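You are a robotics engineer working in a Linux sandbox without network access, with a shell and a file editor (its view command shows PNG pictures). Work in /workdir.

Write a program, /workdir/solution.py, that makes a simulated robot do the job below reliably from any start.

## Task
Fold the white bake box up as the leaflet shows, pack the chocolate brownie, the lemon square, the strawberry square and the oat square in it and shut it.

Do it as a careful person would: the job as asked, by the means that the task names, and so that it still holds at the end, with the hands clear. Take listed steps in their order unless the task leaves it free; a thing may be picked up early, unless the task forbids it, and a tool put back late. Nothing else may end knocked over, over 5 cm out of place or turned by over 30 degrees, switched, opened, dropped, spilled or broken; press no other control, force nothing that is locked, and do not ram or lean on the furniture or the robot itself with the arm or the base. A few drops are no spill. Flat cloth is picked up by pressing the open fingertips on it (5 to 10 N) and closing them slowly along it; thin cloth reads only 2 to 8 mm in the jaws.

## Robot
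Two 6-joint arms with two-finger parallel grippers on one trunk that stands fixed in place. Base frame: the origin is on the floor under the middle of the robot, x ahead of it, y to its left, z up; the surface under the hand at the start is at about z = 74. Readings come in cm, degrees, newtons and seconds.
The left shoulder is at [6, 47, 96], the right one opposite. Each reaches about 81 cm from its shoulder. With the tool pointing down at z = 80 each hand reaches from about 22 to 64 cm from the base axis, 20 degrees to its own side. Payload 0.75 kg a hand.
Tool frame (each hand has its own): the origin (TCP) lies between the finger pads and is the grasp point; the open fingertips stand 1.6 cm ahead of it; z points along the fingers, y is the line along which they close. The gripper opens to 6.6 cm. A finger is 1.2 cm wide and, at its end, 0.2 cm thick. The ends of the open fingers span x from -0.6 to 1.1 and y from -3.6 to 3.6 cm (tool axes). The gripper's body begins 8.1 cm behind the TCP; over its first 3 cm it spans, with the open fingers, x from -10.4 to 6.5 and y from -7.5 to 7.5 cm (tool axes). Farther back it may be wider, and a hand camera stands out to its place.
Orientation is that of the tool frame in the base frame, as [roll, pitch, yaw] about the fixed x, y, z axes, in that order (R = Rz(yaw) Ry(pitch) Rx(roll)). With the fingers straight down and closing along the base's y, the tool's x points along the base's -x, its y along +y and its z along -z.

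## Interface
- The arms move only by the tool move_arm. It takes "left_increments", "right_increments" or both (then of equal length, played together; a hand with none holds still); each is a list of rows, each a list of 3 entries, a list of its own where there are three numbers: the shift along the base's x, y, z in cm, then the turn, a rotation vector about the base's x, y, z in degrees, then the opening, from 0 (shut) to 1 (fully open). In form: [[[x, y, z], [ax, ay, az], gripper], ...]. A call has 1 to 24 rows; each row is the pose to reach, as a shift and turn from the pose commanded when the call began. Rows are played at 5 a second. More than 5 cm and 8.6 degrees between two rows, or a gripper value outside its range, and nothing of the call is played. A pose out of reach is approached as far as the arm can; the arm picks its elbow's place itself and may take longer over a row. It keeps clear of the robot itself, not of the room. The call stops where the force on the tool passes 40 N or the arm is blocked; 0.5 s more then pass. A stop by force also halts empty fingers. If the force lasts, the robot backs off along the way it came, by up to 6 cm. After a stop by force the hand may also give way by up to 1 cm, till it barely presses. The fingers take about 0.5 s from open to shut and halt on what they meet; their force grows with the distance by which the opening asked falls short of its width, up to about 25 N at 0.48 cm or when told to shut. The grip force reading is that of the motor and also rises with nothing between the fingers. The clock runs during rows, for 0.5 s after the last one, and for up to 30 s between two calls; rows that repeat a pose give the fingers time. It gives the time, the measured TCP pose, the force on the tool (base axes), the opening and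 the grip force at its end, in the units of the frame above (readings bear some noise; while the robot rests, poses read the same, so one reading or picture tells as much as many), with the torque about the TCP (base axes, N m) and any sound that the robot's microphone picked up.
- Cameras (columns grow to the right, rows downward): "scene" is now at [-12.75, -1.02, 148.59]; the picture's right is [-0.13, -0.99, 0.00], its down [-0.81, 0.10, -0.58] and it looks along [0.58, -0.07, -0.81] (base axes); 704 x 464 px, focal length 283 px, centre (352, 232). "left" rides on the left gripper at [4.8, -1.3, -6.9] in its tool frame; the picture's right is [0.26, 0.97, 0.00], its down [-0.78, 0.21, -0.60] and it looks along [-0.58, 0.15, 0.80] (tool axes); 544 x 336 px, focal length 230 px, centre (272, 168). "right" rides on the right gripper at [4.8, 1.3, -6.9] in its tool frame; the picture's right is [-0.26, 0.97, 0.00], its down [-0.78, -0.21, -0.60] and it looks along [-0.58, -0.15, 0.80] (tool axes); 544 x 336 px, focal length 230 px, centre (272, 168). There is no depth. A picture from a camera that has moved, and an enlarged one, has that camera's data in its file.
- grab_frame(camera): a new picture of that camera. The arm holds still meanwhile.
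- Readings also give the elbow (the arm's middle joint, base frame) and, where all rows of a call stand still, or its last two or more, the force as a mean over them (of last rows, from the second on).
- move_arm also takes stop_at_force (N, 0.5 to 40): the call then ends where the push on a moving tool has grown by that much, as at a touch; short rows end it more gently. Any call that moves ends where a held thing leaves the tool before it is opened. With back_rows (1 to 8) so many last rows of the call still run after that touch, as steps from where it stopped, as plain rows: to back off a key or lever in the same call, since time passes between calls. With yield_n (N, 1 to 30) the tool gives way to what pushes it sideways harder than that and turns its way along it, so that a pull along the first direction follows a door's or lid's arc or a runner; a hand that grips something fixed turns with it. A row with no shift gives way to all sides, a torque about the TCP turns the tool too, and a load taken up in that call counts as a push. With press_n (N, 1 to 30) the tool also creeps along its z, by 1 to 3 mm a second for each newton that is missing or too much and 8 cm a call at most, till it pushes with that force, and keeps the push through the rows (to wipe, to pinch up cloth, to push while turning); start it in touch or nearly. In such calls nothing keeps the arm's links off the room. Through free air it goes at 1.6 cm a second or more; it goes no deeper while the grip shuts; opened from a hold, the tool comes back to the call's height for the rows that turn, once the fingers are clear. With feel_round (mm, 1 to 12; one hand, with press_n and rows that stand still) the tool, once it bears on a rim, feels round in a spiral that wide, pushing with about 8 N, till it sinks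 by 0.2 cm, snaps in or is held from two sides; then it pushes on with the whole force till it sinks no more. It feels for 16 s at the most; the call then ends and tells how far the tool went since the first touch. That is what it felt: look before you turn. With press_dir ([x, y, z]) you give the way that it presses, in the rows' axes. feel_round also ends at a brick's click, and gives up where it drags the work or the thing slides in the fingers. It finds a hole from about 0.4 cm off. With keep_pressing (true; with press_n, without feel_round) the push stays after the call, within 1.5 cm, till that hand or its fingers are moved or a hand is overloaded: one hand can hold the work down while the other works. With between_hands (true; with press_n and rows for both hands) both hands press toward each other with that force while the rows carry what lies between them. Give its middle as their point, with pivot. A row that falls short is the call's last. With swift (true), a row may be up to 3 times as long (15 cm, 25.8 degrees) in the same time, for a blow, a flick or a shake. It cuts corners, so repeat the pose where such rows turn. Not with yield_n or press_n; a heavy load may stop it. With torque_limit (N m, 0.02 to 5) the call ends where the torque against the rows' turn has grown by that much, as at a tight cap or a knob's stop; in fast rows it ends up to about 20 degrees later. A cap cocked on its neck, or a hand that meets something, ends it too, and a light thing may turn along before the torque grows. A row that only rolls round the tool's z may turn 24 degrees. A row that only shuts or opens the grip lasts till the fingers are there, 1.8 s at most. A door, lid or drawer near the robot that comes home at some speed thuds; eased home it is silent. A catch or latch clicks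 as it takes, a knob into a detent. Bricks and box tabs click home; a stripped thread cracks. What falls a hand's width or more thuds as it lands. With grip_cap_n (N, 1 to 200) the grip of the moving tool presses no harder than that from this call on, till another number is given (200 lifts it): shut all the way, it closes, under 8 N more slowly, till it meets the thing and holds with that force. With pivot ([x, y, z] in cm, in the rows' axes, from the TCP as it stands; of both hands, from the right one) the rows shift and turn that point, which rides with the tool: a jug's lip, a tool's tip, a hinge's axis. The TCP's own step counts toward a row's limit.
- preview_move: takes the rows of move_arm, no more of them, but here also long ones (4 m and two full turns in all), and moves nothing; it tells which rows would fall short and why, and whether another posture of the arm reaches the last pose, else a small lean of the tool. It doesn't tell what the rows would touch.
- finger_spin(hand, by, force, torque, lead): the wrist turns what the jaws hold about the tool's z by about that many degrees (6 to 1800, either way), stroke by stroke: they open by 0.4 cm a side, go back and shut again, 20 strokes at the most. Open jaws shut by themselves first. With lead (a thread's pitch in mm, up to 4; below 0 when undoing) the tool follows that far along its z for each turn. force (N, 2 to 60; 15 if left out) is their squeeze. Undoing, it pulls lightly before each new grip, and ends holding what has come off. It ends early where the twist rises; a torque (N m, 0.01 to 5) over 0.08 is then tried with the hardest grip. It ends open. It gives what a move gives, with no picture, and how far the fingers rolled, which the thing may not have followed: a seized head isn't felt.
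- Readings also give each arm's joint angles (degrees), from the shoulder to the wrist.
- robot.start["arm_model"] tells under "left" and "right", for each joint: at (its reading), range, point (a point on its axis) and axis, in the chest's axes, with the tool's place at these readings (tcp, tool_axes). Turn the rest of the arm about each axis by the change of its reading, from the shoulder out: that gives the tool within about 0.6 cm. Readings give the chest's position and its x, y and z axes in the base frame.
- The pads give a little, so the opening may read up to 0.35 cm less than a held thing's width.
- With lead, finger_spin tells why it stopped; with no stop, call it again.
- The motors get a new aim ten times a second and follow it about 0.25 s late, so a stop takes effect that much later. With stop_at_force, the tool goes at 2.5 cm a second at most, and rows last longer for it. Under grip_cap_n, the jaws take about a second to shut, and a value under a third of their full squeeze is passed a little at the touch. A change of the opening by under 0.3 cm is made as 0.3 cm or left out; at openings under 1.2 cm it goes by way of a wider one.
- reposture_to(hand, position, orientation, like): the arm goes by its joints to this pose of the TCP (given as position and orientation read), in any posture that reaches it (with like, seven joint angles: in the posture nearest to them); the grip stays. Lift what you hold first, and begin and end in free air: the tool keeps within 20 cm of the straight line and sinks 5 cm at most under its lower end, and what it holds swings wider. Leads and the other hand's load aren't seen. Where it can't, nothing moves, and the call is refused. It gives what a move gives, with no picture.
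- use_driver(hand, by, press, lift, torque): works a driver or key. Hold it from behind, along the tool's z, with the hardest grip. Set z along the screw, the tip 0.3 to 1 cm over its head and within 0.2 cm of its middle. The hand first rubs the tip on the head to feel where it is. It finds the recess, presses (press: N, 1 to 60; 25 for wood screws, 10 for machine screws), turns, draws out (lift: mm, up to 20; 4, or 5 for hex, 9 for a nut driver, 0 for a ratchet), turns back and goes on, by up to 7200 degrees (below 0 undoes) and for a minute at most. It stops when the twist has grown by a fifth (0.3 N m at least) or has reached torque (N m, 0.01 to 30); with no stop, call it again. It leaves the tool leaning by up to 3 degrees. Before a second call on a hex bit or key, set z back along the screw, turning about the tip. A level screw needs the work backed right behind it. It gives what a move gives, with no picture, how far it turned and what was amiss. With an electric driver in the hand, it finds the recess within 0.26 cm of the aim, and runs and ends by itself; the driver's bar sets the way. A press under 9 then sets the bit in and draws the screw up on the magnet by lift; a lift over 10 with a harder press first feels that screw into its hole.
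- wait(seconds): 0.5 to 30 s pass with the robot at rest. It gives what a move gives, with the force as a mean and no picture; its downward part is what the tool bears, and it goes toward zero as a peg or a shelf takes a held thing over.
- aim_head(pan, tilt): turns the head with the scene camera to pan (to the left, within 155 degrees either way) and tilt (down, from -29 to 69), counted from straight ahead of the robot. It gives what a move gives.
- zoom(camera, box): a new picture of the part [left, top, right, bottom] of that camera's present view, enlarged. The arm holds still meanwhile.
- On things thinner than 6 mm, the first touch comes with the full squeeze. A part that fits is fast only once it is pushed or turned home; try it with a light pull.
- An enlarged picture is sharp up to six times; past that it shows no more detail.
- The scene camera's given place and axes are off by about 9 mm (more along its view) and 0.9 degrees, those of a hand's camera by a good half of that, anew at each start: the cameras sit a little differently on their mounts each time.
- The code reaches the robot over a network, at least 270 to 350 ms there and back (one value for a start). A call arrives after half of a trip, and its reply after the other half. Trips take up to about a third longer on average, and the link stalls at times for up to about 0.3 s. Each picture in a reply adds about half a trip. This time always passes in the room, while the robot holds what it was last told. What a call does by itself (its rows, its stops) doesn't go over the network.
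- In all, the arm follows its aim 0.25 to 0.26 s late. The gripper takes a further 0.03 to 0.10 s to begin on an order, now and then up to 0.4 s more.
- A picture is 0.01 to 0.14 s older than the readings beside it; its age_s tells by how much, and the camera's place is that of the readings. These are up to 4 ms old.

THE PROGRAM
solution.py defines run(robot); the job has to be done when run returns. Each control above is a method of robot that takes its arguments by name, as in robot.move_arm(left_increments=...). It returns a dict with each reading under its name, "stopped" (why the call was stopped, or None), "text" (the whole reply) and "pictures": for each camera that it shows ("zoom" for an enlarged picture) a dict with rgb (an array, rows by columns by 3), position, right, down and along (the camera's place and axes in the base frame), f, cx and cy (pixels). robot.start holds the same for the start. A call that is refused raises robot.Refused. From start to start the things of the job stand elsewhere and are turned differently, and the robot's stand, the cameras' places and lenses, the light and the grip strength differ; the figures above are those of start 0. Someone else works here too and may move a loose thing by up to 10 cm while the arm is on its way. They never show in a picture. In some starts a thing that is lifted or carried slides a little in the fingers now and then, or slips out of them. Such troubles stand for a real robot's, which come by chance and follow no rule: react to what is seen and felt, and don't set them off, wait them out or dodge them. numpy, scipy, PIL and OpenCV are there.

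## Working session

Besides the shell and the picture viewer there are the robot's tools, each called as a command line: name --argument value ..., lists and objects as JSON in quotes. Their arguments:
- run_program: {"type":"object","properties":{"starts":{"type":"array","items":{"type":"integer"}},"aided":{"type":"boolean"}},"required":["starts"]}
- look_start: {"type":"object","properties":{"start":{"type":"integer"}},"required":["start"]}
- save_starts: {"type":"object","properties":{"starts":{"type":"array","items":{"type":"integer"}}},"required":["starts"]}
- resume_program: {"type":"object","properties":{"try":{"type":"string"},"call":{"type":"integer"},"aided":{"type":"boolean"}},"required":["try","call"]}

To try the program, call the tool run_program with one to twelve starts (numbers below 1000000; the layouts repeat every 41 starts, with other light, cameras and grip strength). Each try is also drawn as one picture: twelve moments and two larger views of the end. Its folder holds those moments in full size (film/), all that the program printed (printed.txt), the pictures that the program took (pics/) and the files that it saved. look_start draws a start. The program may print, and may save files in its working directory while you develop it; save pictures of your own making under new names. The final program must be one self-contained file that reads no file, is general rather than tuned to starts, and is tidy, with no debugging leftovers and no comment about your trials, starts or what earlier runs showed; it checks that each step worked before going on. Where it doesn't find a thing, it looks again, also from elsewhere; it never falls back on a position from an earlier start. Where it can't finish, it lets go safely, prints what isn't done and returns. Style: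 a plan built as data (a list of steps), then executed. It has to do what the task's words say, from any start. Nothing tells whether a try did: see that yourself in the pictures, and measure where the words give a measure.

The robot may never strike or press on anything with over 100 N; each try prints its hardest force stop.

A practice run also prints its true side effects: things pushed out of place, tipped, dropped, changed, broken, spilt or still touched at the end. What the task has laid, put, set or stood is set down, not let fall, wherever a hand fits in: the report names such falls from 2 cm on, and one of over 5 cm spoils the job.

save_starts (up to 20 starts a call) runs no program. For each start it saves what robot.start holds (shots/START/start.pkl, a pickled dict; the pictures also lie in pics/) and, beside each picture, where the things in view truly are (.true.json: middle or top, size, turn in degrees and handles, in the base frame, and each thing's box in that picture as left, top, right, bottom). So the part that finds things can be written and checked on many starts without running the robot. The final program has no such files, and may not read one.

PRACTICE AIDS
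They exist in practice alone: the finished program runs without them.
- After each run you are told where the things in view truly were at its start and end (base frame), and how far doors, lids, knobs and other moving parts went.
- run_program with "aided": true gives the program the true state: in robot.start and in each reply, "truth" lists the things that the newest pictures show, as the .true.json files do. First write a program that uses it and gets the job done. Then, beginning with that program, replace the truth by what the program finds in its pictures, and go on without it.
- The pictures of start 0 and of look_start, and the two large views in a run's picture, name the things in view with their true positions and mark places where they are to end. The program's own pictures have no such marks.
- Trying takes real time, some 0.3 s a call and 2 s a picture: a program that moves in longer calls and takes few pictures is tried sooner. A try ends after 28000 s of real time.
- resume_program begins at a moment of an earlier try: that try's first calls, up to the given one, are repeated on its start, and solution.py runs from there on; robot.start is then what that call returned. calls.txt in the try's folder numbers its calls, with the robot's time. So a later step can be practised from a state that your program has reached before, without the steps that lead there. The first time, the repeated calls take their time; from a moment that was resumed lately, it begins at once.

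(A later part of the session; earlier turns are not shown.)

```bash
cd /workdir; cat src/z_plan.py src/c_taste.py; cat src/dev.py; cat det.sh; cat ld.py
```

```text
# --------------------------------------------------------------------------
# The plan
# --------------------------------------------------------------------------

@dataclass
class Step:
    """An action is repeated until what is then seen reaches the aim; after the last try, the least will do."""
    name: str
    act: Callable           # takes the bench and the number of the try
    measure: Callable
    aim: float
    least: float
    tries: int
    place: Callable = None  # where the box is to stand
    hold: Callable = None   # how the right hand holds it down
    look: Callable = Bench.check


def folded(*names):
    """The measure that adds up these creases' angles."""
    return lambda bench: sum(map(bench.sight.fold, names))


def lever(name, goal, crease=None, panel=None):
    return partial(stroke, crease=crease or name, panel=panel or name, goal=goal, gives=name)


def make_plan():
    sides = ["right side", "left side"]
    ears = [("left back ear", 174, 87), ("right back ear", 174, 87),
            ("left front ear", 162, 79), ("right front ear", 162, 79)]
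    return [
        Step("find the flat box", survey, lambda bench: len(bench.white), 3, 3, 4),
        Step("find the cakes", lambda bench, _: bench.find_cakes(), lambda bench: len(bench.cakes), 4, 4, 3),
        *[Step(f"crease the {name}", lever(name, 95), folded(name), 34, 25, 14, place_for_sides) for name in sides],
        *[Step(f"stand the {name} up", partial(sweep, name=name), folded(name), 81, 77, 6, place_for_sides,
               hold_inner_wall) for name in sides],
        *[Step(f"turn the {name} in", partial(fold_ear, name=name, goal=goal), folded(name), aim, aim - 4, 8,
               place_for_sides, hold_inner_wall) for name, goal, aim in ears],
        Step("crease the inner wall", lever("inner wall", 170, "wall top", "inner wall"), folded("inner wall"),
             82, 76, 20, place_for_inner_wall),
        Step("raise the front wall", lever("front wall", 97, "front wall", "wall top"), folded("front wall"),
             42, 36, 14, place_for_inner_wall),
        *[Step(f"square the {name}", partial(square_up, name=name), folded(name), 82, 70, 1, place_for_inner_wall)
          for name in sides],
        Step("roll the inner wall into its slots", roll_front, folded(*LATCHED), 260, 260, 6, place_for_rolling),
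        *[Step(f"turn the {name} in", lever(name, 178), folded(name), 93, 89, 20, place_for_wings)
          for name in ("left lid wing", "right lid wing")],
        Step("turn the lid flap in", lever("lid flap", 107), folded("lid flap"), 51, 45, 14, place_for_wings),
        Step("crease the lid", scoop_lid, folded("lid"), 36, 30, 5, place_for_packing, hold_front_wall),
        Step("raise the back wall", raise_back_wall, folded("back wall"), 30, 24, 5, None, hold_front_wall),
        Step("pack the cakes", pack_cake, cakes_packed, 4, 4, 14, look=Bench.check_with_cakes),
        Step("shut the lid", shut_lid, folded("back wall", "lid"), 168, 163, 5, look=check_lid),
        Step("press the lid home", press_lid, folded("back wall", "lid"), 177, 173, 2, look=check_lid),
    ]


def perform(bench, step):
    before = -np.inf
    for attempt in range(step.tries):
        if step.measure(bench) >= step.aim:
            return
        stuck, before = step.measure(bench) < before + 1, step.measure(bench)
        try:
            if step.place:
                bring(bench, step.place(bench), closely=stuck)
            bench.hold_with(step.hold)
            step.act(bench, attempt)
        except Trouble as trouble:
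            print(f"{step.name}: {trouble}")
            bench.back_off()
        step.look(bench)
    if step.measure(bench) < step.least:
        raise Trouble("its tries are used up")


def run(robot):
    bench, steps = Bench(robot), make_plan()
    for k, step in enumerate(steps):
        try:
            perform(bench, step)
        except Trouble as trouble:
            print(f"Stopped at '{step.name}': {trouble}. Not done: {'; '.join(rest.name for rest in steps[k:])}.")
            bench.back_off()
            return
    print("The box is folded, packed and shut.")


# --------------------------------------------------------------------------
# Seeing the cakes, the slate and the table
# --------------------------------------------------------------------------

# Lightness, red over green and green over blue, as logarithms and against the white card.
TINTS = {"chocolate brownie": (-1.2, 0.35, 0.22), "lemon square": (-0.5, 0.13, 0.9),
         "strawberry square": (-0.5, 0.52, -0.1), "oat square": (-0.38, 0.16, 0.38)}
TINT_WEIGHTS = np.float32([0.35, 1, 1])
CAKE_WIDTH, CAKE_HEIGHT, SLATE_HEIGHT = 5.0, 2.0, 1.2
CAKE_CORNERS = np.array([(x, y, z) for x in (-1, 1) for y in (-1, 1) for z in (-1, 1)]) \
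    * [CAKE_WIDTH / 2, CAKE_WIDTH / 2, CAKE_HEIGHT / 2]
PLAIN_FIT = 0.42
SLATE_HALF = np.array([5.5, 16.5])


def rectangle(low, high):
    return np.array([low, (high[0], low[1]), high, (low[0], high[1])], float)


def placed(points, place):
    """Level points of a thing's own frame when it stands at a place (x, y, yaw)."""
    return points @ about_z(np.radians(place[2]))[:2, :2].T + place[:2]


def outside(points, place, half):
    """How far points lie outside a rectangle; less than zero inside."""
    return (abs((points[..., :2] - place[:2]) @ about_z(np.radians(place[2]))[:2, :2]) - half).max(-1)


def overlap(a, b):
    return cv2.intersectConvexConvex(np.float32(a), np.float32(b))[0] > 0


@dataclass(eq=False)
class Cake:
    middle: np.ndarray
    yaw: float = 0.0
    fit: float = 0.0    # how plainly its outline showed, from 0 to about 1

    @property
    def place(self):
        return np.array([*self.middle[:2], self.yaw])

    def outline(self):
        """Points round the cake at half its height."""
        corners = placed(rectangle([-CAKE_WIDTH / 2] * 2, [CAKE_WIDTH / 2] * 2), self.place)
        return np.insert(np.linspace(corners, np.roll(corners, 1, 0), 6).reshape(-1, 2), 2, self.middle[2], axis=1)

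    def top(self):
        """Points on the middle part of its top."""
        steps = np.linspace(-1.5, 1.5, 9)
        return self.middle + [(x, y, CAKE_HEIGHT / 2) for x in steps for y in steps]

    def gap_to(self, points):
        """How far points stay from the cake."""
        beside = outside(points, self.place, CAKE_WIDTH / 2)
        return np.maximum(beside, points[..., 2] - self.middle[2] - CAKE_HEIGHT / 2)


def tint(rgb, white):
    r, g, b = np.moveaxis(np.log((np.float32(rgb) + 2) / np.float32(white)), -1, 0)
    return np.dstack([(r + g + b) / 3, r - g, g - b])


def fit_cake(sight, shot, white, middle, reach):
    """The block near a place whose outline best follows the steps of colour in a shot."""
    (R, p), tints = sight.camera(shot), tint(cv2.GaussianBlur(shot.rgb, (0, 0), 0.8), white)
    looks = np.dstack([np.clip(2.5 * (tints[..., 1] + tints[..., 2]), 0.25, 1.1), 0.3 * tints[..., 0]])
    best, yaws = Cake(middle), np.arange(0, 90, 7.5)
    for step, span, spin in ((0.3, reach, 2.5), (0.12, 0.36, 1.0), (0.04, 0.12, 0.0)):
        soft = cv2.GaussianBlur(looks, (0, 0), max(0.6, 0.6 * step * shot.f / np.linalg.norm(middle - p)))
        grid = np.arange(-span, span + 0.01, step)
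        middles, best = best.middle + np.array([(x, y, 0) for x in grid for y in grid]), Cake(best.middle)
        for yaw in yaws:
            corners = CAKE_CORNERS @ about_z(np.radians(yaw)).T
            seen = shot.pixels((corners + middles.mean(0) - p) @ R)
            ring = corners[cv2.convexHull(np.float32(seen), returnPoints=False)[:, 0]]
            outline = np.vstack([np.linspace(a, b, int(2 * np.linalg.norm(b - a)) + 2)[1:-1]
                                 for a, b in zip(ring, np.roll(ring, 1, 0))])
            inner, outer = (shot.pixels((middles[:, None] + outline * (1 + s * (0.04 + step / 4)) - p) @ R)
                            for s in (-1, 1))
            steps, clear = sample(soft, inner) - sample(soft, outer), shot.clear(outer)
            fits = ((steps[..., 0] + abs(steps[..., 1])) * clear).sum(1) / np.maximum(clear.sum(1), 0.6 * len(outline))
            if fits.max() > best.fit:
                best = Cake(middles[np.argmax(fits)], yaw, fits.max())
        yaws = best.yaw + spin * np.arange(-3, 4)
    return best


def kind_of(sight, shot, white, cake):
    """Which of the cakes has the colour of a block's top."""
    R, p = sight.camera(shot)
    seen = np.median(tint(sample(shot.rgb, shot.pixels((cake.top()[None] - p) @ R)), white)[0], 0)
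    return min(TINTS, key=lambda name: np.linalg.norm((seen - TINTS[name]) * TINT_WEIGHTS))


def spot_cakes(sight, shot, white):
    """For each cake, the places in a wide shot where a patch of its colour stands out, likeliest first."""
    places, uv = sight.top_view(shot, TABLE + 2.7, (18, 80), (-62, 50))
    tints, clear, spots = tint(sample(shot.rgb, uv), white) * TINT_WEIGHTS, shot.clear(uv), {}
    patch = cv2.GaussianBlur(tints, (0, 0), 1.8)
    around = [np.roll(cv2.GaussianBlur(tints, (0, 0), 1.0), np.int32(np.round(8.6 * heading(a)[:2])), (0, 1))
              for a in range(0, 360, 30)]
    contrast = np.minimum(np.percentile(np.linalg.norm(around - patch, axis=-1), 25, axis=0), 0.3)
    for name, own in TINTS.items():
        score = np.where(clear, 1.5 * contrast - np.linalg.norm(patch - own * TINT_WEIGHTS, axis=-1), -9)
        peaks = (score == cv2.dilate(score, np.ones((11, 11)))) & (score > -0.1)
        spots[name] = places[peaks][np.argsort(-score[peaks])[:4]]
    return spots


def find_slate(sight, shot, white, near_edge, spots):
    """The place of the grey board; spots with a cake count for it."""
    places, uv = sight.top_view(shot, TABLE + SLATE_HEIGHT, (near_edge, 80), (-62, 30))
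    rgb = sample(shot.rgb, uv) / white
    card = 2 * rgb[..., 2] - rgb[..., 0]
    likeness = (np.clip(card / 0.1 - 0.8, 0, 1) - np.clip(card / 0.15 - 4.2, 0, 1) - 0.4) * shot.clear(uv)
    for spot in spots:
        likeness[np.linalg.norm((places - spot)[..., :2], axis=2) < 2.5] = 2.5
    return best_match(likeness, places, lambda yaw: [placed(rectangle(-SLATE_HALF, SLATE_HALF), [0, 0, yaw])],
                      range(0, 180, 2))


def find_table_edge(sight, shot, within):
    """The x of the table's near edge, or of where it goes out of sight, given an x that lies on the table."""
    places, uv = sight.top_view(shot, TABLE, (17, max(within, 22)), (0, 36))
    level = np.log(np.float32(sample(shot.rgb, uv)) + 8)
    steps = np.linalg.norm(level[2:] - level[:-2], axis=2) > 0.3
    return np.median(np.where(steps, places[1:-1, :, 0], 17).max(0))
import pickle, builtins, os, time, traceback
np.set_printoptions(precision=2,suppress=True,linewidth=170)
MOCK=os.getcwd()=='/tmp/mock'
_log=open('log.txt','w'); _det=open('detail.txt','w')
def det(*a): builtins.print(*a,file=_det,flush=True)
def log(*a): builtins.print(*a,file=_log,flush=True); det('#',*a)
def print(*a): builtins.print(*a); log('PRINT',*a)
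class Spy:
    def __init__(s,robot,n=0): s.r=robot; s.n=n; s.start=robot.start; s.Refused=robot.Refused; s.truth={}; s.age={}; s.note(robot.start)
    def note(s,r):
        for t in r.get('truth',[]): k=t['name'].replace('white bake box','').strip() or 'box'; s.truth[k]=t; s.age[k]=s.n
    def __getattr__(s,k):
        def f(**a):
            r=getattr(s.r,k)(**a); s.n+=k!='preview_move'; s.note(r)
            ex=[l for l in r['text'].split('\n') if not l.startswith(('time','left_','right_','chest','head','left joints','right joints','stops so far'))]
            if ex and k not in('grab_frame','zoom'): (det if 'held thing' in ex[0] and len(ex)==1 else log)('  !!',s.n,' '.join(ex)[:110])
            return r
        return f
AB=lambda k:''.join(w[0] for w in k.split()) if k!='lid' else k
def tangles(B): return {k:t['now'] for k,t in B.rig.robot.truth.items() if 'now' in t}
def boxerr(B):
    b=B.rig.robot.truth.get('box')
    return ' box %s%s'%(','.join('%.1f'%x for x in np.r_[b['centre'][:2],b['yaw']]-B.sight.place),' z%.1f t%d'%(b['centre'][2],b['tilt']) if b['tilt'] or b['centre'][2]>74.25 else '') if b else ''
def state(B,tag,hands):
    s=''
    for h in hands:
        a=B.arms[h]; n=a.now(a.wanted.side); RB=B.axes()
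        f=lambda v,p:','.join('%.*f'%(p,x) for x in v); s+=' %s %s e %s w%.2f g%.0f F%s'%(h[0].upper(),f((n.tip-B.at(0,0))@RB,1),f((n.tcp-a.wanted.tcp)@RB,1),a.width,a.grip,f(a.force@RB,0))
    now={AB(k):round(v) for k,v in tangles(B).items()}; old=DEV.get('old',{}); DEV['old']=now
    det(B.rig.robot.n,tag+s+boxerr(B),' '.join('%s=%d'%(k,v) for k,v in now.items() if v!=old.get(k,0)))
DEV={}
def save(B,name):
    r=B.rig.robot
    D=dict(B={k:v for k,v in vars(B).items() if k not in('rig','sight','arms','overview','cakes','holding')},holding=B.holding and B.holding.__name__,cakes={k:vars(c) for k,c in B.cakes.items()},sight=vars(B.sight),arms={h:{k:(vars(v) if k=='wanted' else v) for k,v in vars(a).items() if k!='sight'} for h,a in B.arms.items()},overview=vars(B.overview),n=r.n,truth=r.truth)
    os.makedirs('ck',exist_ok=True); pickle.dump(D,open('ck/%s.pkl'%name,'wb'))
def restore(B,path):
    D=pickle.load(open('/workdir/runs/'+path+'.pkl','rb')); vars(B).update(D['B']); vars(B.sight).update(D['sight'])
    B.holding=D['holding'] and globals()[D['holding']]; B.cakes={k:Cake(**c) for k,c in D['cakes'].items()}
    for h,a in D['arms'].items(): vars(B.arms[h]).update(a); B.arms[h].wanted=Pose(**a['wanted'])
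    B.overview=Shot.__new__(Shot); vars(B.overview).update(D['overview']); B.rig.robot.n=D['n']; B.rig.robot.truth={**D['truth'],**B.rig.robot.truth}
def keep(B,shot,tag,x,P):
    if MOCK: return
    os.makedirs('keep',exist_ok=True)
    d={k:v for k,v in vars(shot).items() if k not in('card','blocked','rgb')}; d['png']=cv2.imencode('.png',shot.rgb)[1]
    pickle.dump(dict(shot=d,x=x,P=P,after=B.sight.x.copy(),truth=dict(B.rig.robot.truth),white=B.white),open('keep/%04d_%s.pkl'%(B.rig.robot.n,tag),'wb'))
def patch(cls,name):
    def deco(f):
        old=getattr(cls,name); setattr(cls,name,lambda *a,**k:f(old,*a,**k))
    return deco
@patch(Rig,'move')
def _(old,s,paths,**k):
    import sys; fr=sys._getframe(2)
    while fr.f_code.co_name in('move','<lambda>','_'): fr=fr.f_back
    try: return old(s,paths,**k)
    finally: state(DEV['B'],fr.f_code.co_name,paths)
@patch(Sight,'see')
def _(old,S,shot):
    if 'B' not in DEV: return old(S,shot)
    B=DEV['B']; x,P=S.x.copy(),S.P.copy(); doubt=S.doubtful; ok=old(S,shot); keep(B,shot,shot.hand or 'see',x,P)
    if shot.hand: det('see',shot.hand,ok); return ok
    T=tangles(B); r=B.rig.robot; out=[]
    for k,name in enumerate(PANELS):
        t=T.get(name); fresh=t is not None and r.age.get(name,-9)>=r.n-1; e=S.folds[k]
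        if doubt[k] and abs(e-DEV.get(name,0))>1.5 or abs(e-DEV.get(name,0))>3 or fresh and abs(t-e)>3: out.append('%s=%.0f'%(AB(name),e)+('(%.0f%s)'%(t,'' if fresh else '?') if t is not None and abs(t-e)>2 else '')); DEV[name]=e
    log(' ',r.n,'see %.2f'%(S.agreement(shot,S.x) if not MOCK else 1) if ok else 'SEE FAILED',('at %.1f,%.1f,%.0f'%tuple(S.place) if np.abs(S.place-DEV.get('at',0)).max()>.6 else '')+boxerr(B),*out); DEV['at']=S.place
    return ok
@patch(Bench,'find_cakes')
def _(old,B):
    try: old(B)
    finally:
        keep(B,B.overview,'cakes',B.sight.x.copy(),B.sight.P.copy()); T=B.rig.robot.truth
        log('  cakes',' '.join('%s %.1f,%.1f,%.0f f%.2f'%(k[:3],*(B.within(c.middle)[:2] if in_tray(B,c) else c.middle[:2]),c.yaw,c.fit)+(' (%.1f,%.1f)'%tuple((T[k]['centre']-c.middle)[:2]) if k in T else '') for k,c in B.cakes.items()),'slate',B.slate,'edge',B.near_edge)
_perform=perform
def perform(B,step):
    k=DEV['k']=DEV.get('k',-1)+1
    if k==0:
        B.rig.robot=Spy(B.rig.robot); DEV['B']=B; DEV['t']=time.time()
        if RESUME: restore(B,'%s/ck/%02d'%RESUME)
    if RESUME and k<RESUME[1]: return
    if k>=STOP: raise SystemExit
    if B.overview: save(B,'%02d'%k)
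    log('== %d %s call %d t%d'%(k,step.name,B.rig.robot.n,time.time()-DEV['t']))
    _perform(B,step)
_run=run
def run(robot):
    try: _run(robot)
    except SystemExit: save(DEV['B'],'%02d'%DEV['k']); log('== stop',DEV['k'],'call',DEV['B'].rig.robot.n)
    except Exception:
        log('CRASH',' | '.join(l.strip()[-100:] for l in traceback.format_exc().split('\n') if 'File' in l or not l.startswith(' '))[-600:])
        if MOCK: raise
    log('end call',DEV['B'].rig.robot.n,'t%d'%(time.time()-DEV['t']))
RESUME=None; STOP=99
#!/bin/bash
awk -v a=$2 -v b=$3 '($1>=a&&$1<=b&&$1!="#"&&$1!="see")||($1=="!!"&&$2>=a&&$2<=b)||($1=="#"&&(($2+0>=a&&$2+0<=b)||($2=="!!"&&$3>=a&&$3<=b)))' /workdir/runs/$1/detail.txt | cut -c1-${4:-140}
import pickle,sys,types,numpy as np,os
os.makedirs('/tmp/mock',exist_ok=True); src=open('/workdir/solution.py').read(); os.chdir('/tmp/mock')
M=types.ModuleType('sol'); sys.modules['sol']=M; exec(compile(src,'/workdir/solution.py','exec'),M.__dict__)
globals().update({k:v for k,v in vars(M).items() if not k.startswith('__') and k!='print'})
class R0:
    def __init__(s,n=4): s.start=pickle.load(open(f'/workdir/shots/{n}/start.pkl','rb'))
def bench(place,folds={},n=4):
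    B=Bench(R0(n)); B.sight.expect_place(place,.1)
    for k in PANELS:
        if AB(k) in folds: B.sight.expect_fold(k,folds[AB(k)],.1)
    return B
TRAY=dict(ls=89,rs=89,lfe=88,rfe=88,lbe=91,rbe=91,fw=89,wt=86,iw=93)
import json,glob
def things(n):
    T=json.load(open(glob.glob(f'/workdir/shots/{n}/pics/*scene.true.json')[0])); T=T if isinstance(T,list) else T['things']
    return {t['name']:t for t in T}
def kept(f):
    D=pickle.load(open(f,'rb')); d=D['shot']; s=Shot.__new__(Shot); vars(s).update(d)
    if 'png' in d: s.rgb=cv2.imdecode(d['png'],1)
    s.white,s.card=whiteness(s.rgb); s.blocked=np.zeros(s.card.shape,np.uint8)
    S=Sight(); S.x,S.P=D['x'].copy(),D['P'].copy(); S.D=D; return s,S,D['truth']

def overlay(S,s,x=None):
    x=S.x if x is None else x; im=s.rgb[...,::-1].copy(); im[s.blocked>0]//=2; ev=S.evidence(s,x); uv=S.outline(s,*S.eye(s,x),x[S.PART['folds']])[1]
    for (u,v),e in zip(uv,ev):
        if e==e: cv2.circle(im,(int(u*8),int(v*8)),10,(0,255*float(e),255*float(1-e)),-1,cv2.LINE_AA,3)
    return im
def mont(ims,c=2,k=1):
    H=max(i.shape[0] for i in ims); W=max(i.shape[1] for i in ims); ims=[cv2.copyMakeBorder(i,0,H-i.shape[0],0,W-i.shape[1],0) for i in ims]; ims+=[ims[0]*0]*(-len(ims)%c)
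    cv2.imwrite('/tmp/m.png',cv2.resize(np.vstack([np.hstack(ims[i:i+c]) for i in range(0,len(ims),c)]),None,fx=k,fy=k,interpolation=cv2.INTER_AREA))
def layout(n):
    T={}
    for f in glob.glob(f'/workdir/shots/{n}/pics/*.true.json'):
        for t in json.load(open(f))['things']: T[t['name']]=t
    if 'slate board' not in T:
        c=np.array([t['centre'] for k,t in T.items() if k in TINTS]); d=np.linalg.svd(c-c.mean(0))[2][0]
        T['slate board']=dict(centre=[*c.mean(0)[:2].round(1),74.6],yaw=round(bearing(d)+90))
    return T
def pic(run,name,like):
    d=json.load(open(f'/workdir/runs/{run}/pics/{name}.json')); d['rgb']=cv2.imread(f'/workdir/runs/{run}/pics/{name}.png')[...,::-1].copy()
    return Shot(d,None,{})
def truex(S,T):
    x=S.x.copy()
    for k,name in enumerate(PANELS):
        if name in T and 'now' in T[name]: x[33+k]=T[name]['now']
    return x
```

```bash
cd /workdir; grep -n "==" runs/089_start3/log.txt | tail -6; sed -n '/== 19/,$p' runs/089_start3/log.txt | cut -c1-200; ls runs/089_start3 runs/089_start3/film; ls runs/089_start3/keep | tail -30
```

```text
66:== 16 turn the right lid wing in call 632 t1625
73:== 17 turn the lid flap in call 719 t1829
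80:== 18 crease the lid call 786 t1977
83:== 19 raise the back wall call 807 t2027
86:== 20 pack the cakes call 818 t2057
102:== 21 shut the lid call 1048 t2403
== 19 raise the back wall call 807 t2027
  815 see 0.90  box -0.5,-0.2,0.2 wt=84(79) bw=13 lid=52(49) lfe=86(91) rfe=86(91)
  818 see 0.95  box -0.5,-0.0,0.1 wt=84(79) bw=32 lid=48 lfe=87(91) rfe=86(91)
== 20 pack the cakes call 818 t2057
PRINT pack the cakes: the box has been moved
  854 see 0.89 at 40.0,18.2,2 box -0.5,-0.0,0.4
  cakes cho 39.3,-22.3,76 f0.63 (-0.3,-0.1) lem 41.0,-14.3,69 f0.86 (-0.5,-0.0) str 44.3,-6.6,76 f0.68 (-0.2,-0.1) oat 45.5,1.4,72 f0.77 (-0.4,-0.0) slate [ 42.5 -10.5 166. ] edge 30.5
  886 see 0.90  box -0.5,-0.0,-0.0
  cakes cho 39.3,-22.3,76 f0.63 (-0.3,-0.1) lem 41.0,-14.3,70 f0.88 (-0.5,-0.0) str -2.9,2.9,2 f0.53 (-0.7,-0.1) oat 45.6,1.5,72 f0.76 (-0.5,-0.1) slate [ 42.5 -10.5 166. ] edge 30.5
  914 see 0.91  box -0.5,-0.1,-0.0
  cakes cho 39.3,-22.3,76 f0.63 (-0.3,-0.1) lem 41.0,-14.3,70 f0.88 (-0.5,-0.0) str -3.4,2.9,2 f0.51 (-0.2,-0.1) oat 3.4,3.4,1 f0.62 (-0.6,-0.0) slate [ 42.5 -10.5 166. ] edge 30.5
  941 see 0.92  box -0.5,-0.1,-0.0
  cakes cho 45.4,1.5,76 f0.58 (-0.3,-0.1) lem 41.0,-14.3,70 f0.87 (-0.5,-0.0) str -3.4,2.9,2 f0.50 (-0.2,-0.1) oat 3.4,3.4,1 f0.62 (-0.6,0.0) slate [ 42.5 -10.5 166. ] edge 30.5
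  977 see 0.91  box -0.5,-0.1,-0.0
  cakes cho 2.9,-2.8,2 f0.60 (-0.3,0.0) lem 41.0,-14.3,69 f0.87 (-0.5,-0.0) str -3.4,2.9,2 f0.51 (-0.2,-0.1) oat 3.4,3.4,1 f0.63 (-0.6,-0.0) slate [ 42.5 -10.5 166. ] edge 30.5
  1008 see 0.91  box -0.5,-0.1,-0.0
  cakes cho 2.9,-2.9,2 f0.61 (-0.3,0.0) lem 45.4,1.3,75 f0.86 (-0.5,-0.1) str -3.4,2.9,2 f0.50 (-0.2,-0.1) oat 3.4,3.4,1 f0.63 (-0.6,-0.0) slate [ 42.5 -10.5 166. ] edge 30.5
  1042 see 0.92  box -0.5,-0.1,-0.0
  cakes cho 2.8,-2.9,2 f0.62 (-0.2,0.0) lem -2.9,-2.9,2 f0.82 (-0.6,-0.1) str -3.4,2.9,2 f0.54 (-0.2,-0.1) oat 3.4,3.4,1 f0.63 (-0.6,-0.0) slate [ 42.5 -10.5 166. ] edge 30.5
== 21 shut the lid call 1048 t2403
  1061 see 0.95  box -0.5,-0.0,-0.5 wt=84(79) bw=90 lid=69 lf=59(55)
  1074 see 0.89 at 39.9,18.3,-1 box -0.5,-0.1,-0.2 bw=50 lid=53 lf=43
  1085 see 0.95  box -0.5,-0.1,0.3 wt=84(79) bw=90 lid=70 lf=48(44)
  1098 see 0.89 at 40.0,17.7,-2 box -0.5,-0.0,0.1 bw=51 lid=53 lf=43 rlw=92(95)
  1111 see 0.95  box -0.5,-0.1,0.4 wt=84(78) bw=90 lid=72
  1124 see 0.88 at 40.2,17.3,-3 box -0.5,-0.1,0.1 bw=51 lid=53 rlw=91(94)
  1137 see 0.94  box -0.5,-0.1,0.2 wt=84(78) iw=98(101) bw=90 lid=70 rlw=91(94)
  1150 see 0.88 at 40.5,17.1,-4 box -0.5,-0.1,0.2 bw=51 lid=53 rlw=91(94)
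  1161 see 0.94  box -0.5,-0.1,-0.4 wt=84(78) iw=97(101) bw=89 lid=71 rlw=91(94)
  1174 see 0.87 at 40.6,16.6,-6 box -0.5,-0.1,-0.4 bw=51 lid=53
PRINT Stopped at 'shut the lid': its tries are used up. Not done: shut the lid; press the lid home.
end call 1174 t2860
runs/089_start3:
calls.txt
ck
detail.txt
film
film.png
keep
log.txt
pics
printed.txt
solution.py

runs/089_start3/film:
00_0s.png
01_86s.png
02_174s.png
03_279s.png
04_554s.png
05_863s.png
06_1183s.png
07_1630s.png
08_2160s.png
09_2327s.png
10_2525s.png
11_2823s.png
0772_see.pkl
0786_see.pkl
0794_see.pkl
0807_see.pkl
0815_see.pkl
0818_see.pkl
0854_see.pkl
0860_cakes.pkl
0886_see.pkl
0892_cakes.pkl
0914_see.pkl
0920_cakes.pkl
0941_see.pkl
0947_cakes.pkl
0977_see.pkl
0983_cakes.pkl
1008_see.pkl
1014_cakes.pkl
1042_see.pkl
1048_cakes.pkl
1061_see.pkl
1074_see.pkl
1085_see.pkl
1098_see.pkl
1111_see.pkl
1124_see.pkl
1137_see.pkl
1150_see.pkl
1161_see.pkl
1174_see.pkl
```

```bash
cd /workdir; ./det.sh 089_start3 1048 1100 190; echo; grep -n "== 21" runs/088_start18/log.txt runs/087_start4/log.txt runs/088_start0/log.txt
```

```text
1050 travel R -0.2,-10.7,7.9 e -0.2,0.0,0.0 w6.60 g0 F-1,-1,1 box -0.5,-0.1,-0.0 
1052 shut_lid R 0.4,-9.2,3.7 e 0.3,0.1,-0.1 w6.60 g0 F-4,-7,2 box -0.6,0.1,-0.0 
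1053 home_in R -0.1,-9.2,3.4 e -0.1,0.1,-0.4 w6.60 g0 F5,5,-3 box -0.6,0.1,-0.0 
1054 home_in R -0.0,-9.3,3.8 e -0.0,-0.0,-0.1 w6.60 g0 F5,6,-2 box -0.6,0.1,-0.0 
1055 travel L -0.2,21.5,3.8 e -0.2,0.1,0.1 w1.80 g0 F-4,-1,2 box -0.6,0.1,-0.0 
1057 shut_lid L -0.2,14.3,0.9 e -0.1,-0.1,0.2 w0.00 g0 F0,0,2 box -0.6,0.1,-0.0 
1058 shut_lid L -0.3,9.8,3.4 e -0.3,-0.2,0.0 w0.00 g0 F-3,2,0 box -0.9,-0.1,-0.0 z74.3 t1 bw=72 lid=45
1059 shut_lid L -0.7,8.5,3.5 e -0.7,-0.3,-0.1 w6.60 g0 F-0,2,-1 box -0.9,-0.3,-1.0 lbe=90 bw=90 llw=96 lid=70
1060 shut_lid R 0.3,-13.2,9.0 e 0.3,-0.2,-0.0 w6.60 g0 F4,5,-2 box -0.9,-0.4,-1.0 
#   1061 see 0.95  box -0.5,-0.0,-0.5 wt=84(79) bw=90 lid=69 lf=59(55)
1062 shut_lid R 0.5,-7.4,8.0 e 0.5,-0.3,0.0 w6.60 g0 F-3,-11,2 box -0.5,0.2,-0.5 lbe=89 bw=86 lid=79 lf=85 rbe=89
1063 shut_lid L -0.3,9.4,3.6 e -0.5,-0.1,-0.1 w6.60 g0 F-1,6,-1 R 0.6,-7.2,8.0 e 0.6,-0.3,0.1 w6.60 g0 F-5,-13,3 box -0.4,0.5,-0.5 lid=80 lf=80
1064 shut_lid L -0.1,9.5,3.8 e -0.4,0.1,0.2 w6.54 g0 F-5,8,4 R 0.7,-7.2,7.9 e 0.7,-0.0,0.8 w6.60 g0 F-1,-6,14 box -0.4,0.5,-0.5 lf=79
1065 shut_lid L 0.1,9.6,4.1 e -0.2,0.1,0.5 w6.51 g0 F-7,13,10 R 0.7,-7.2,7.8 e 0.7,0.2,1.5 w6.60 g0 F-0,-6,17 box -0.4,0.5,-0.5 fw=89 lf=78
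1066 shut_lid L 0.2,9.5,4.3 e -0.0,0.0,0.7 w6.60 g0 F-5,7,4 R 0.8,-7.5,7.3 e 0.8,0.0,1.3 w6.60 g0 F-1,-2,7 box -0.2,0.5,-1.5 fw=90 lid=81 lf=74
1067 shut_lid R 0.2,-14.7,6.3 e 0.2,-0.2,-0.3 w6.60 g0 F4,6,-3 box -0.3,0.3,-1.5 lbe=90 bw=90 lid=77 lf=56 rbe=90
1068 shut_lid L 0.4,8.9,4.2 e 0.0,-0.6,0.6 w6.57 g0 F-7,6,11 box -0.2,0.1,-1.5 lid=86 lf=33
1069 shut_lid L 0.3,11.3,6.5 e -0.0,-0.2,-0.1 w6.60 g0 F4,-2,-2 box -0.1,0.3,-1.5 lbe=89 bw=84 lid=68 lf=44 rbe=89
1070 travel L -15.2,40.1,27.1 e -0.0,-0.2,0.1 w6.60 g0 F2,1,1 box -0.1,0.3,-1.5 
1072 travel R -16.1,-75.8,27.1 e -0.0,-0.0,0.1 w6.60 g0 F3,-2,1 box -0.1,0.3,-1.5 bw=51 lid=51
#   1074 see 0.89 at 39.9,18.3,-1 box -0.5,-0.1,-0.2 bw=50 lid=53 lf=43
1076 travel R 0.1,-10.8,8.0 e 0.0,-0.0,0.1 w6.60 g0 F1,2,2 box -0.5,-0.1,-0.2 
1078 shut_lid R 0.0,-9.3,3.7 e 0.0,-0.1,-0.1 w6.60 g0 F-4,-6,2 box -0.5,0.0,-0.2 
1079 travel L -0.0,20.6,5.1 e -0.0,-0.1,0.0 w2.40 g0 F-3,0,1 box -0.5,0.0,-0.2 
1081 shut_lid L 0.1,13.8,2.2 e 0.1,0.1,0.2 w0.00 g0 F1,1,1 box -0.5,0.0,-0.2 
1082 shut_lid L -0.2,9.7,3.4 e -0.2,-0.3,-0.0 w0.00 g0 F-4,1,2 box -0.6,0.1,-0.2 bw=79 lid=49
1083 shut_lid L -0.6,8.7,3.4 e -0.6,-0.2,-0.2 w6.60 g1 F-1,4,-1 box -0.9,-0.1,-0.2 lbe=90 bw=90 lid=71 rbe=90
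1084 shut_lid R 0.0,-13.3,9.0 e 0.0,-0.3,-0.1 w6.60 g0 F5,5,-2 box -0.9,-0.4,-0.2 
#   1085 see 0.95  box -0.5,-0.1,0.3 wt=84(79) bw=90 lid=70 lf=48(44)
1086 shut_lid R 0.4,-7.6,7.8 e 0.4,-0.3,0.0 w6.60 g0 F-6,-12,4 box -0.4,0.1,0.3 lbe=89 bw=86 lid=80 lf=80 rbe=89
1087 shut_lid L -0.0,9.4,3.4 e -0.3,-0.1,-0.2 w6.57 g1 F1,4,-1 R 0.5,-7.4,7.8 e 0.5,-0.4,0.2 w6.60 g0 F-4,-11,4 box -0.3,0.3,0.3 
1088 shut_lid L 0.1,9.5,3.8 e -0.3,0.1,0.2 w6.45 g0 F-5,10,8 R 0.5,-7.3,7.7 e 0.5,-0.1,0.9 w6.60 g0 F-1,-8,14 box -0.3,0.3,0.3 
1089 shut_lid L 0.3,9.5,4.1 e -0.1,0.1,0.5 w6.51 g0 F-6,11,11 R 0.7,-7.4,7.5 e 0.7,0.1,1.5 w6.60 g0 F-1,-6,17 box -0.2,0.4,-0.7 
1090 shut_lid L 0.5,9.4,4.4 e 0.1,0.0,0.7 w6.57 g0 F-4,9,6 R 0.7,-7.6,7.4 e 0.7,0.0,1.4 w6.60 g0 F3,3,4 box -0.1,0.3,-0.7 lf=79
1091 shut_lid R 0.2,-14.6,6.3 e 0.2,-0.1,-0.4 w6.60 g0 F4,3,-2 box -0.2,0.2,-0.7 lbe=90 bw=90 lid=76 lf=56 rbe=90
1092 shut_lid L 0.4,8.9,4.3 e 0.1,-0.5,0.7 w6.51 g0 F-5,4,9 box 0.0,-0.1,-0.7 lid=86 lf=33
1093 shut_lid L 0.3,11.4,6.4 e -0.0,-0.0,-0.3 w6.54 g0 F4,-2,-1 box 0.0,0.0,-0.7 lbe=89 bw=84 lid=68 lf=44 rbe=89
1094 travel L -16.1,40.1,27.1 e 0.2,0.1,0.1 w6.54 g0 F2,0,1 box 0.0,0.0,-0.7 
1096 travel R -13.9,-76.0,27.0 e -0.1,-0.0,0.0 w6.60 g0 F2,-1,0 box 0.0,0.0,-0.7 bw=52 lid=52
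#   1098 see 0.89 at 40.0,17.7,-2 box -0.5,-0.0,0.1 bw=51 lid=53 lf=43 rlw=92(95)
1100 travel R -0.0,-11.1,7.6 e -0.0,-0.3,-0.3 w6.60 g0 F-3,-4,1 box -0.5,-0.0,0.1 

runs/088_start18/log.txt:100:== 21 shut the lid call 1018 t2521
runs/087_start4/log.txt:129:== 21 shut the lid call 1232 t2869
runs/088_start0/log.txt:103:== 21 shut the lid call 1076 t2561
```

```bash
cd /workdir; ./det.sh 088_start18 1024 1045 190; echo; ./det.sh 087_start4 1238 1256 190; echo; ./det.sh 088_start0 1082 1100 190
```

```text
1024 travel L 0.1,21.4,3.6 e 0.1,-0.0,-0.1 w1.51 g0 F-2,-1,2 box -0.3,0.2,-0.2 lid=45
1026 shut_lid L 0.1,14.4,0.8 e 0.1,0.1,0.1 w0.03 g0 F-1,2,3 box -0.3,0.3,-0.2 
1027 shut_lid L -0.1,9.9,3.6 e -0.1,-0.1,0.2 w0.00 g0 F-3,3,3 box -0.4,0.3,-0.2 bw=78
1028 shut_lid L -0.1,8.8,3.5 e -0.1,-0.0,-0.1 w6.59 g0 F-2,7,-2 box -0.3,0.1,-0.2 lfe=91 lbe=91 bw=90 lid=72 rbe=91
1029 shut_lid R 0.1,-12.9,9.1 e 0.1,0.0,0.1 w6.59 g0 F3,4,-3 box -0.3,-0.4,-0.2 bw=89 lid=71
#   1030 see 0.97  box -0.2,0.1,0.0 wt=84(80) bw=88 lid=72
1031 shut_lid R 0.3,-7.8,6.7 e 0.3,-0.3,-0.2 w6.59 g0 F-2,-7,1 box -0.2,0.1,0.0 lfe=90 lbe=89 bw=86 lf=93 lid=80 rbe=89
1032 shut_lid L 0.1,9.4,3.7 e -0.0,-0.2,0.1 w6.59 g0 F-1,4,-1 R 0.3,-7.5,6.1 e 0.3,-0.2,-0.2 w6.59 g0 F-2,-6,2 box -0.2,0.4,-1.0 lf=95 lid=78
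1033 shut_lid L 0.1,9.2,3.9 e -0.0,-0.3,0.3 w6.59 g0 F-2,5,0 R 0.2,-7.9,5.7 e 0.2,-0.3,-0.4 w6.59 g0 F1,-1,2 box -0.2,0.3,-1.0 lf=91 lid=80
1034 shut_lid L 0.2,9.2,4.0 e 0.1,-0.4,0.4 w6.59 g0 F-2,4,3 R 0.2,-8.0,5.7 e 0.2,-0.2,-0.3 w6.59 g0 F2,2,-2 box -0.2,0.1,0.0 lid=81
1035 shut_lid R 0.1,-14.5,6.5 e 0.1,-0.1,-0.1 w6.59 g0 F3,3,-3 box -0.1,0.1,0.0 llw=95
1036 shut_lid L 0.3,9.0,4.2 e 0.2,-0.6,0.6 w6.59 g0 F-1,5,2 box -0.1,0.0,0.0 lbe=91 bw=88 lf=90 lid=90 rbe=91
1037 shut_lid L -0.1,11.7,6.4 e -0.1,0.1,-0.2 w6.59 g0 F4,-3,-3 box -0.3,0.4,0.0 lbe=90 bw=87 lf=88 lid=92 rbe=90
1038 travel L -6.0,49.3,27.0 e -0.1,-0.1,-0.0 w6.59 g0 F3,1,1 box -0.3,0.4,0.0 
1039 travel R -12.1,-66.5,26.9 e -0.1,-0.0,-0.1 w6.59 g0 F3,-2,0 box -0.3,0.4,0.0 
#   1040 see 0.97  box -0.3,0.0,0.5 lid=93 lf=85(88?)

1238 shut_lid L -0.1,14.5,0.7 e -0.1,0.1,0.0 w0.04 g0 F-1,1,2 box 0.3,0.4,-0.1 
1239 shut_lid L -0.2,10.0,3.3 e -0.2,-0.0,-0.1 w0.04 g0 F-2,4,2 box 0.3,0.4,-0.1 z74.2 t1 bw=75
1240 shut_lid L -0.2,8.8,3.5 e -0.2,-0.0,-0.2 w6.60 g0 F-1,4,-1 box 0.2,0.2,-0.1 bw=90 rbe=90 lid=72
1241 shut_lid R 0.0,-12.9,8.9 e 0.0,0.1,-0.1 w6.60 g0 F1,3,-3 box 0.2,-0.0,-0.1 wt=80 lid=71
#   1242 see 0.85  box 0.3,0.1,-0.0 wt=85(80) iw=93(98) bw=90 lid=72
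1243 shut_lid R -0.0,-7.7,6.5 e -0.0,-0.1,-0.1 w6.60 g0 F-2,-5,3 box 0.4,-0.0,-0.0 bw=85 lbe=89 rbe=89 lf=100 lid=74 rlw=98
1244 shut_lid L 0.0,9.0,3.8 e -0.0,-0.2,0.2 w6.60 g0 F-2,5,1 R -0.0,-7.5,6.0 e -0.0,-0.1,-0.1 w6.60 g0 F-2,-5,3 box 0.5,0.1,-0.0 bw=86 lf=103 lid=77
1245 shut_lid L 0.1,9.0,3.9 e 0.0,-0.2,0.3 w6.60 g0 F-3,6,2 R 0.0,-7.6,5.9 e 0.0,0.0,-0.1 w6.60 g0 F2,1,-2 box 0.5,0.1,-0.0 lf=102 lid=80
1246 shut_lid L 0.1,9.0,3.9 e 0.0,-0.2,0.3 w6.60 g0 F-3,6,2 R 0.0,-7.9,5.8 e 0.0,-0.1,-0.2 w6.60 g0 F2,1,-2 box 0.5,0.1,-0.0 lf=97 lid=82
1247 shut_lid R -0.2,-14.3,6.4 e -0.2,0.1,-0.2 w6.60 g0 F2,3,-1 box 0.5,-0.0,-0.0 lf=92
1248 shut_lid L 0.2,8.6,4.0 e 0.2,-0.6,0.5 w6.60 g0 F-3,5,2 box 0.6,-0.2,-0.0 iw=99 bw=89 lbe=91 rbe=91 lf=90 lid=90
1249 shut_lid L 0.0,11.2,6.5 e -0.0,-0.1,-0.1 w6.60 g0 F3,-4,-4 box 0.5,-0.1,-0.0 bw=87 lbe=90 rbe=90 lf=88 lid=92
1250 travel L -4.1,53.6,27.0 e 0.1,-0.1,-0.0 w6.60 g0 F3,1,1 box 0.5,-0.1,-0.0 
1251 travel R -8.2,-62.3,26.9 e 0.1,-0.1,-0.1 w6.60 g0 F3,-1,1 box 0.5,-0.1,-0.0 
#   1252 see 0.79  box 0.3,0.1,-0.2 bw=88 lid=83(92?) lf=80(88?)
1254 travel L 0.1,-5.0,10.2 e 0.1,0.3,-0.3 w0.00 g26 F-0,1,2 box 0.3,0.1,-0.2 
1256 press_lid L -0.0,-5.5,5.0 e -0.0,0.2,-0.3 w0.00 g26 F-1,3,2 box 0.3,0.1,-0.2 ls=90 rs=90 lf=86 lid=94

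1083 shut_lid L -0.2,14.5,0.7 e -0.2,0.0,-0.0 w0.00 g0 F-3,2,2 box 0.3,0.4,-0.3 
1084 shut_lid L -0.3,10.0,3.4 e -0.3,-0.0,-0.0 w0.00 g0 F-3,3,2 box 0.3,0.3,-0.3 bw=78
1085 shut_lid L -0.4,9.0,3.5 e -0.4,0.1,-0.1 w6.61 g0 F-1,4,-3 box 0.3,0.2,-0.3 iw=96 bw=90 lbe=91 lid=71 rbe=90
1086 shut_lid R 0.1,-13.0,8.9 e 0.1,-0.1,-0.1 w6.58 g0 F2,2,-2 box 0.3,-0.1,-0.3 fw=89 lid=70
#   1087 see 0.95  box 0.3,0.3,0.1 bw=87(90) lid=74(70)
1088 shut_lid R -0.1,-7.9,6.5 e -0.1,-0.4,-0.4 w6.58 g0 F-2,-5,2 box 0.3,0.4,0.1 bw=89 lf=90 lid=69
1089 shut_lid L -0.4,9.3,4.0 e -0.3,-0.2,0.3 w6.58 g0 F-1,5,4 R -0.1,-7.8,5.8 e -0.1,-0.5,-0.6 w6.58 g0 F-5,-5,-0 box 0.4,0.4,0.1 lf=92 lid=71
1090 shut_lid L -0.2,9.1,4.3 e -0.1,-0.3,0.7 w6.58 g0 F-6,10,12 R 0.0,-7.8,5.8 e 0.0,-0.2,-0.2 w6.61 g0 F2,-2,2 box 0.5,0.2,0.1 wt=83 bw=91 lf=96 lid=69 rbe=91
1091 shut_lid L 0.0,8.9,4.6 e 0.1,-0.4,1.0 w6.58 g0 F-4,10,13 R 0.2,-8.0,5.8 e 0.2,-0.3,-0.2 w6.58 g0 F3,-0,-5 box 0.7,-0.0,0.1 lf=97
1092 shut_lid R -0.0,-14.4,6.7 e -0.0,0.1,0.1 w6.58 g0 F4,3,-3 box 0.6,-0.1,-0.9 bw=88 lf=51 lid=79
1093 shut_lid L -0.1,8.8,4.2 e -0.1,-0.6,0.6 w6.55 g0 F-3,7,8 box 0.6,-0.2,-0.9 fw=90 bw=91 lf=34 lid=86
1094 shut_lid L -0.2,11.3,6.7 e -0.1,-0.1,0.1 w6.58 g0 F2,-3,-2 box 0.6,-0.1,-0.9 bw=83 lbe=89 lf=42 lid=65 rbe=89
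1095 travel L -5.7,52.1,27.2 e -0.1,0.1,0.2 w6.58 g0 F2,0,1 box 0.6,-0.1,-0.9 
1096 travel R -11.4,-63.8,27.2 e 0.0,0.1,0.2 w6.58 g0 F2,-3,1 box 0.6,-0.1,-0.9 
#   1097 see 0.78 at 32.5,6.0,2 box 0.3,0.2,-0.3 lid=93(65?) lf=85(42?)
```

```bash
cd /workdir; ./det.sh 089_start16 508 522 190; echo; ./det.sh 089_start12 445 458 190; echo; grep -A3 "== 14" runs/088_start18/log.txt runs/089_start3/log.txt runs/089_start8/log.txt | cut -c1-160; grep -B12 "== 14" runs/089_start16/log.txt | cut -c1-160
```

```text
508 hold_down L -0.1,0.9,1.0 e -0.1,-0.1,-0.2 w6.61 g0 F-0,1,2 box 0.3,0.1,0.2 
509 bear_down L -0.1,1.0,0.5 e -0.1,0.0,-0.0 w6.58 g0 F-2,0,13 box 0.3,0.1,0.2 
510 bear_down L -0.1,1.0,0.5 e -0.1,0.0,-0.0 w6.58 g0 F0,1,20 box 0.3,0.1,0.2 
512 travel R -0.9,-14.8,7.6 e 0.1,-0.2,0.0 w6.61 g0 F0,1,2 box 0.3,0.1,0.2 
514 roll_front R -1.0,-12.7,1.7 e 0.0,-0.1,0.2 w6.61 g0 F-4,-4,2 box 0.3,0.1,0.2 
515 roll_front R -0.9,-9.3,4.3 e 0.2,-0.5,-0.7 w6.61 g0 F3,3,-4 box 0.3,0.1,0.2 rs=82 fw=82 rfe=88 lfe=88 ls=83
516 roll_front R -0.9,-9.2,4.7 e 0.1,-0.4,-0.3 w4.34 g0 F4,4,-2 box 0.3,0.1,0.2 fw=84 lfe=89
517 roll_front R -0.8,-8.8,4.0 e 0.2,-0.2,0.2 w4.34 g1 F-3,-6,4 box 0.3,0.1,0.2 fw=89 rfe=90 iw=85 lfe=90
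518 roll_front R -0.7,-8.7,3.1 e 0.2,-0.0,0.3 w4.34 g1 F-4,-7,3 box 0.3,0.1,0.2 fw=90 wt=3 iw=100
#   !! 519 stopped in row 4 (left hand): the force on the tool passed its limit at 40 N (the readings are from after the 
519 roll_front R -0.6,-7.2,3.7 e 0.0,0.0,0.0 w2.97 g4 F-1,-4,5 box 0.4,0.3,0.2 rs=84 fw=91 rfe=91 wt=4 iw=119 lfe=91 ls=84
520 withdraw L 0.6,2.7,7.8 e 0.3,-0.4,0.7 w6.61 g0 F3,-2,-2 box 0.3,0.4,0.2 fw=86 rfe=89 iw=113 lfe=89
521 withdraw R -1.4,-8.4,11.6 e 0.2,0.8,1.5 w4.76 g2 F4,6,-2 box -0.5,-0.2,1.2 z79.2 t12 fw=53 rfe=84 wt=2 iw=106 bw=2 lfe=84
522 travel L 0.5,2.9,9.1 e 0.3,-0.2,0.7 w6.61 g0 F0,1,-3 box -0.5,-0.2,1.2 z79.2 t12 

445 hold_down L -0.2,1.1,1.0 e -0.2,0.1,-0.1 w6.58 g0 F-1,2,2 box -0.0,0.5,0.9 
446 bear_down L -0.2,1.1,0.6 e -0.2,0.1,0.0 w6.55 g0 F-3,4,20 box 0.1,0.4,0.9 
448 travel R -0.9,-14.5,7.9 e 0.1,-0.0,0.1 w6.60 g0 F1,0,1 box 0.1,0.4,0.9 
450 roll_front R -1.0,-12.5,1.9 e 0.1,0.0,0.1 w6.60 g0 F-4,-5,2 box 0.1,0.4,0.9 
451 roll_front R -1.0,-9.3,4.1 e 0.0,-0.5,-0.9 w6.60 g0 F4,4,-4 box 0.1,0.4,0.9 lfe=88 fw=83 rfe=88
452 roll_front R -0.9,-9.0,4.7 e 0.1,-0.2,-0.4 w4.28 g1 F4,5,-2 box 0.1,0.4,0.9 lfe=89 fw=88 rfe=89
453 roll_front R -0.6,-8.9,4.1 e 0.3,-0.1,0.3 w4.60 g1 F-3,-5,2 box 0.1,0.4,0.9 lfe=90 fw=90 iw=81 rfe=90
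454 roll_front R -0.7,-8.9,3.1 e 0.3,-0.2,0.3 w4.33 g1 F-3,-7,2 box 0.1,0.4,0.9 wt=2 iw=98 rs=82
#   !! 455 stopped in row 4 (left hand): the force on the tool passed its limit at 40 N (the readings are from after the 
455 roll_front R -0.7,-7.0,3.9 e 0.0,0.0,0.0 w3.83 g2 F0,-0,4 box 0.1,0.5,0.9 wt=5 iw=103 ls=81 rfe=91
456 withdraw L 0.7,2.9,7.7 e 0.4,-0.3,0.6 w6.58 g0 F4,-3,-2 box 0.1,0.5,0.9 iw=104 rfe=90
457 withdraw R -1.4,-8.6,11.7 e 0.3,0.4,1.3 w4.80 g0 F5,6,-2 box -0.2,2.4,0.9 lfe=84 fw=48 wt=2 iw=86 rfe=85
458 travel L 0.5,3.1,9.0 e 0.3,-0.1,0.5 w6.58 g0 F-0,-0,-3 box -0.2,2.4,0.9 

runs/088_start18/log.txt:== 14 roll the inner wall into its slots call 470 t1307
runs/088_start18/log.txt-  478 see 0.94 at 34.7,15.6,5 box -0.2,0.1,-0.1
runs/088_start18/log.txt-  487 see 0.95 at 34.5,14.5,7 box -0.3,0.1,-0.3
runs/088_start18/log.txt-  !! 519 heard: click, click
--
runs/089_start3/log.txt:== 14 roll the inner wall into its slots call 472 t1227
runs/089_start3/log.txt-  479 see 0.94 at 38.9,18.0,4 box -0.5,0.0,0.3
runs/089_start3/log.txt-  487 see 0.94 at 37.6,17.2,3 box -0.5,0.0,0.4
runs/089_start3/log.txt-  512 see 0.99 at 37.5,17.0,3 box -0.5,0.0,-0.4 fw=51 wt=19(11?)
--
runs/089_start8/log.txt:== 14 roll the inner wall into its slots call 459 t1192
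runs/089_start8/log.txt-  467 see 0.98 at 35.1,15.4,8 box 0.5,-0.1,0.3
runs/089_start8/log.txt-  !! 502 heard: click, click
runs/089_start8/log.txt-  510 see 0.97  box 0.4,-0.0,-0.1 fw=89 wt=83 iw=97 ls=89 rs=88
  393 see 0.96  box 0.3,0.2,0.5 iw=78
  400 see 0.97 at 38.2,25.2,-1 box 0.2,0.1,0.1
  416 see 0.96  box 0.3,0.1,0.0 iw=84(82?)
== 11 raise the front wall call 416 t1076
  431 see 0.97 at 38.1,26.2,-1 box 0.3,0.1,0.3 fw=16 iw=82
  445 see 0.97 at 38.0,26.9,-2 box 0.3,0.1,-0.4 fw=27
  459 see 0.97 at 38.0,27.9,-2 box 0.3,0.2,-0.3 fw=44 iw=84(82?)
== 12 square the right side call 459 t1180
  466 see 0.95 at 38.3,25.2,-1 box 0.3,0.2,0.4
  477 see 0.96  box 0.2,0.2,0.5 rs=83
== 13 square the left side call 477 t1218
  488 see 0.96  box 0.3,0.2,0.5 ls=85
== 14 roll the inner wall into its slots call 488 t1243
```

```bash
cd /workdir; ls runs/089_start16/pics | grep -E "^0?51[6-9]|^0?520" | head; ls runs/089_start16/pics | wc -l; ls runs/089_start16/film; sed -n '515,521p' runs/089_start16/calls.txt | cut -c1-400; grep -h "!! 519" runs/089_start16/detail.txt
```

```text
520_zoom.json
520_zoom.png
240
00_0s.png
01_54s.png
02_97s.png
03_159s.png
04_220s.png
05_347s.png
06_485s.png
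07_709s.png
08_834s.png
09_1033s.png
10_1210s.png
11_1333s.png
515 1267.3 s move_arm
516 1269.7 s move_arm
517 1271.3 s move_arm
518 1272.9 s move_arm
519 1275.0 s move_arm
520 1277.0 s move_arm
521 1279.0 s move_arm
#   !! 519 stopped in row 4 (left hand): the force on the tool passed its limit at 40 N (the readings are from after the 
```

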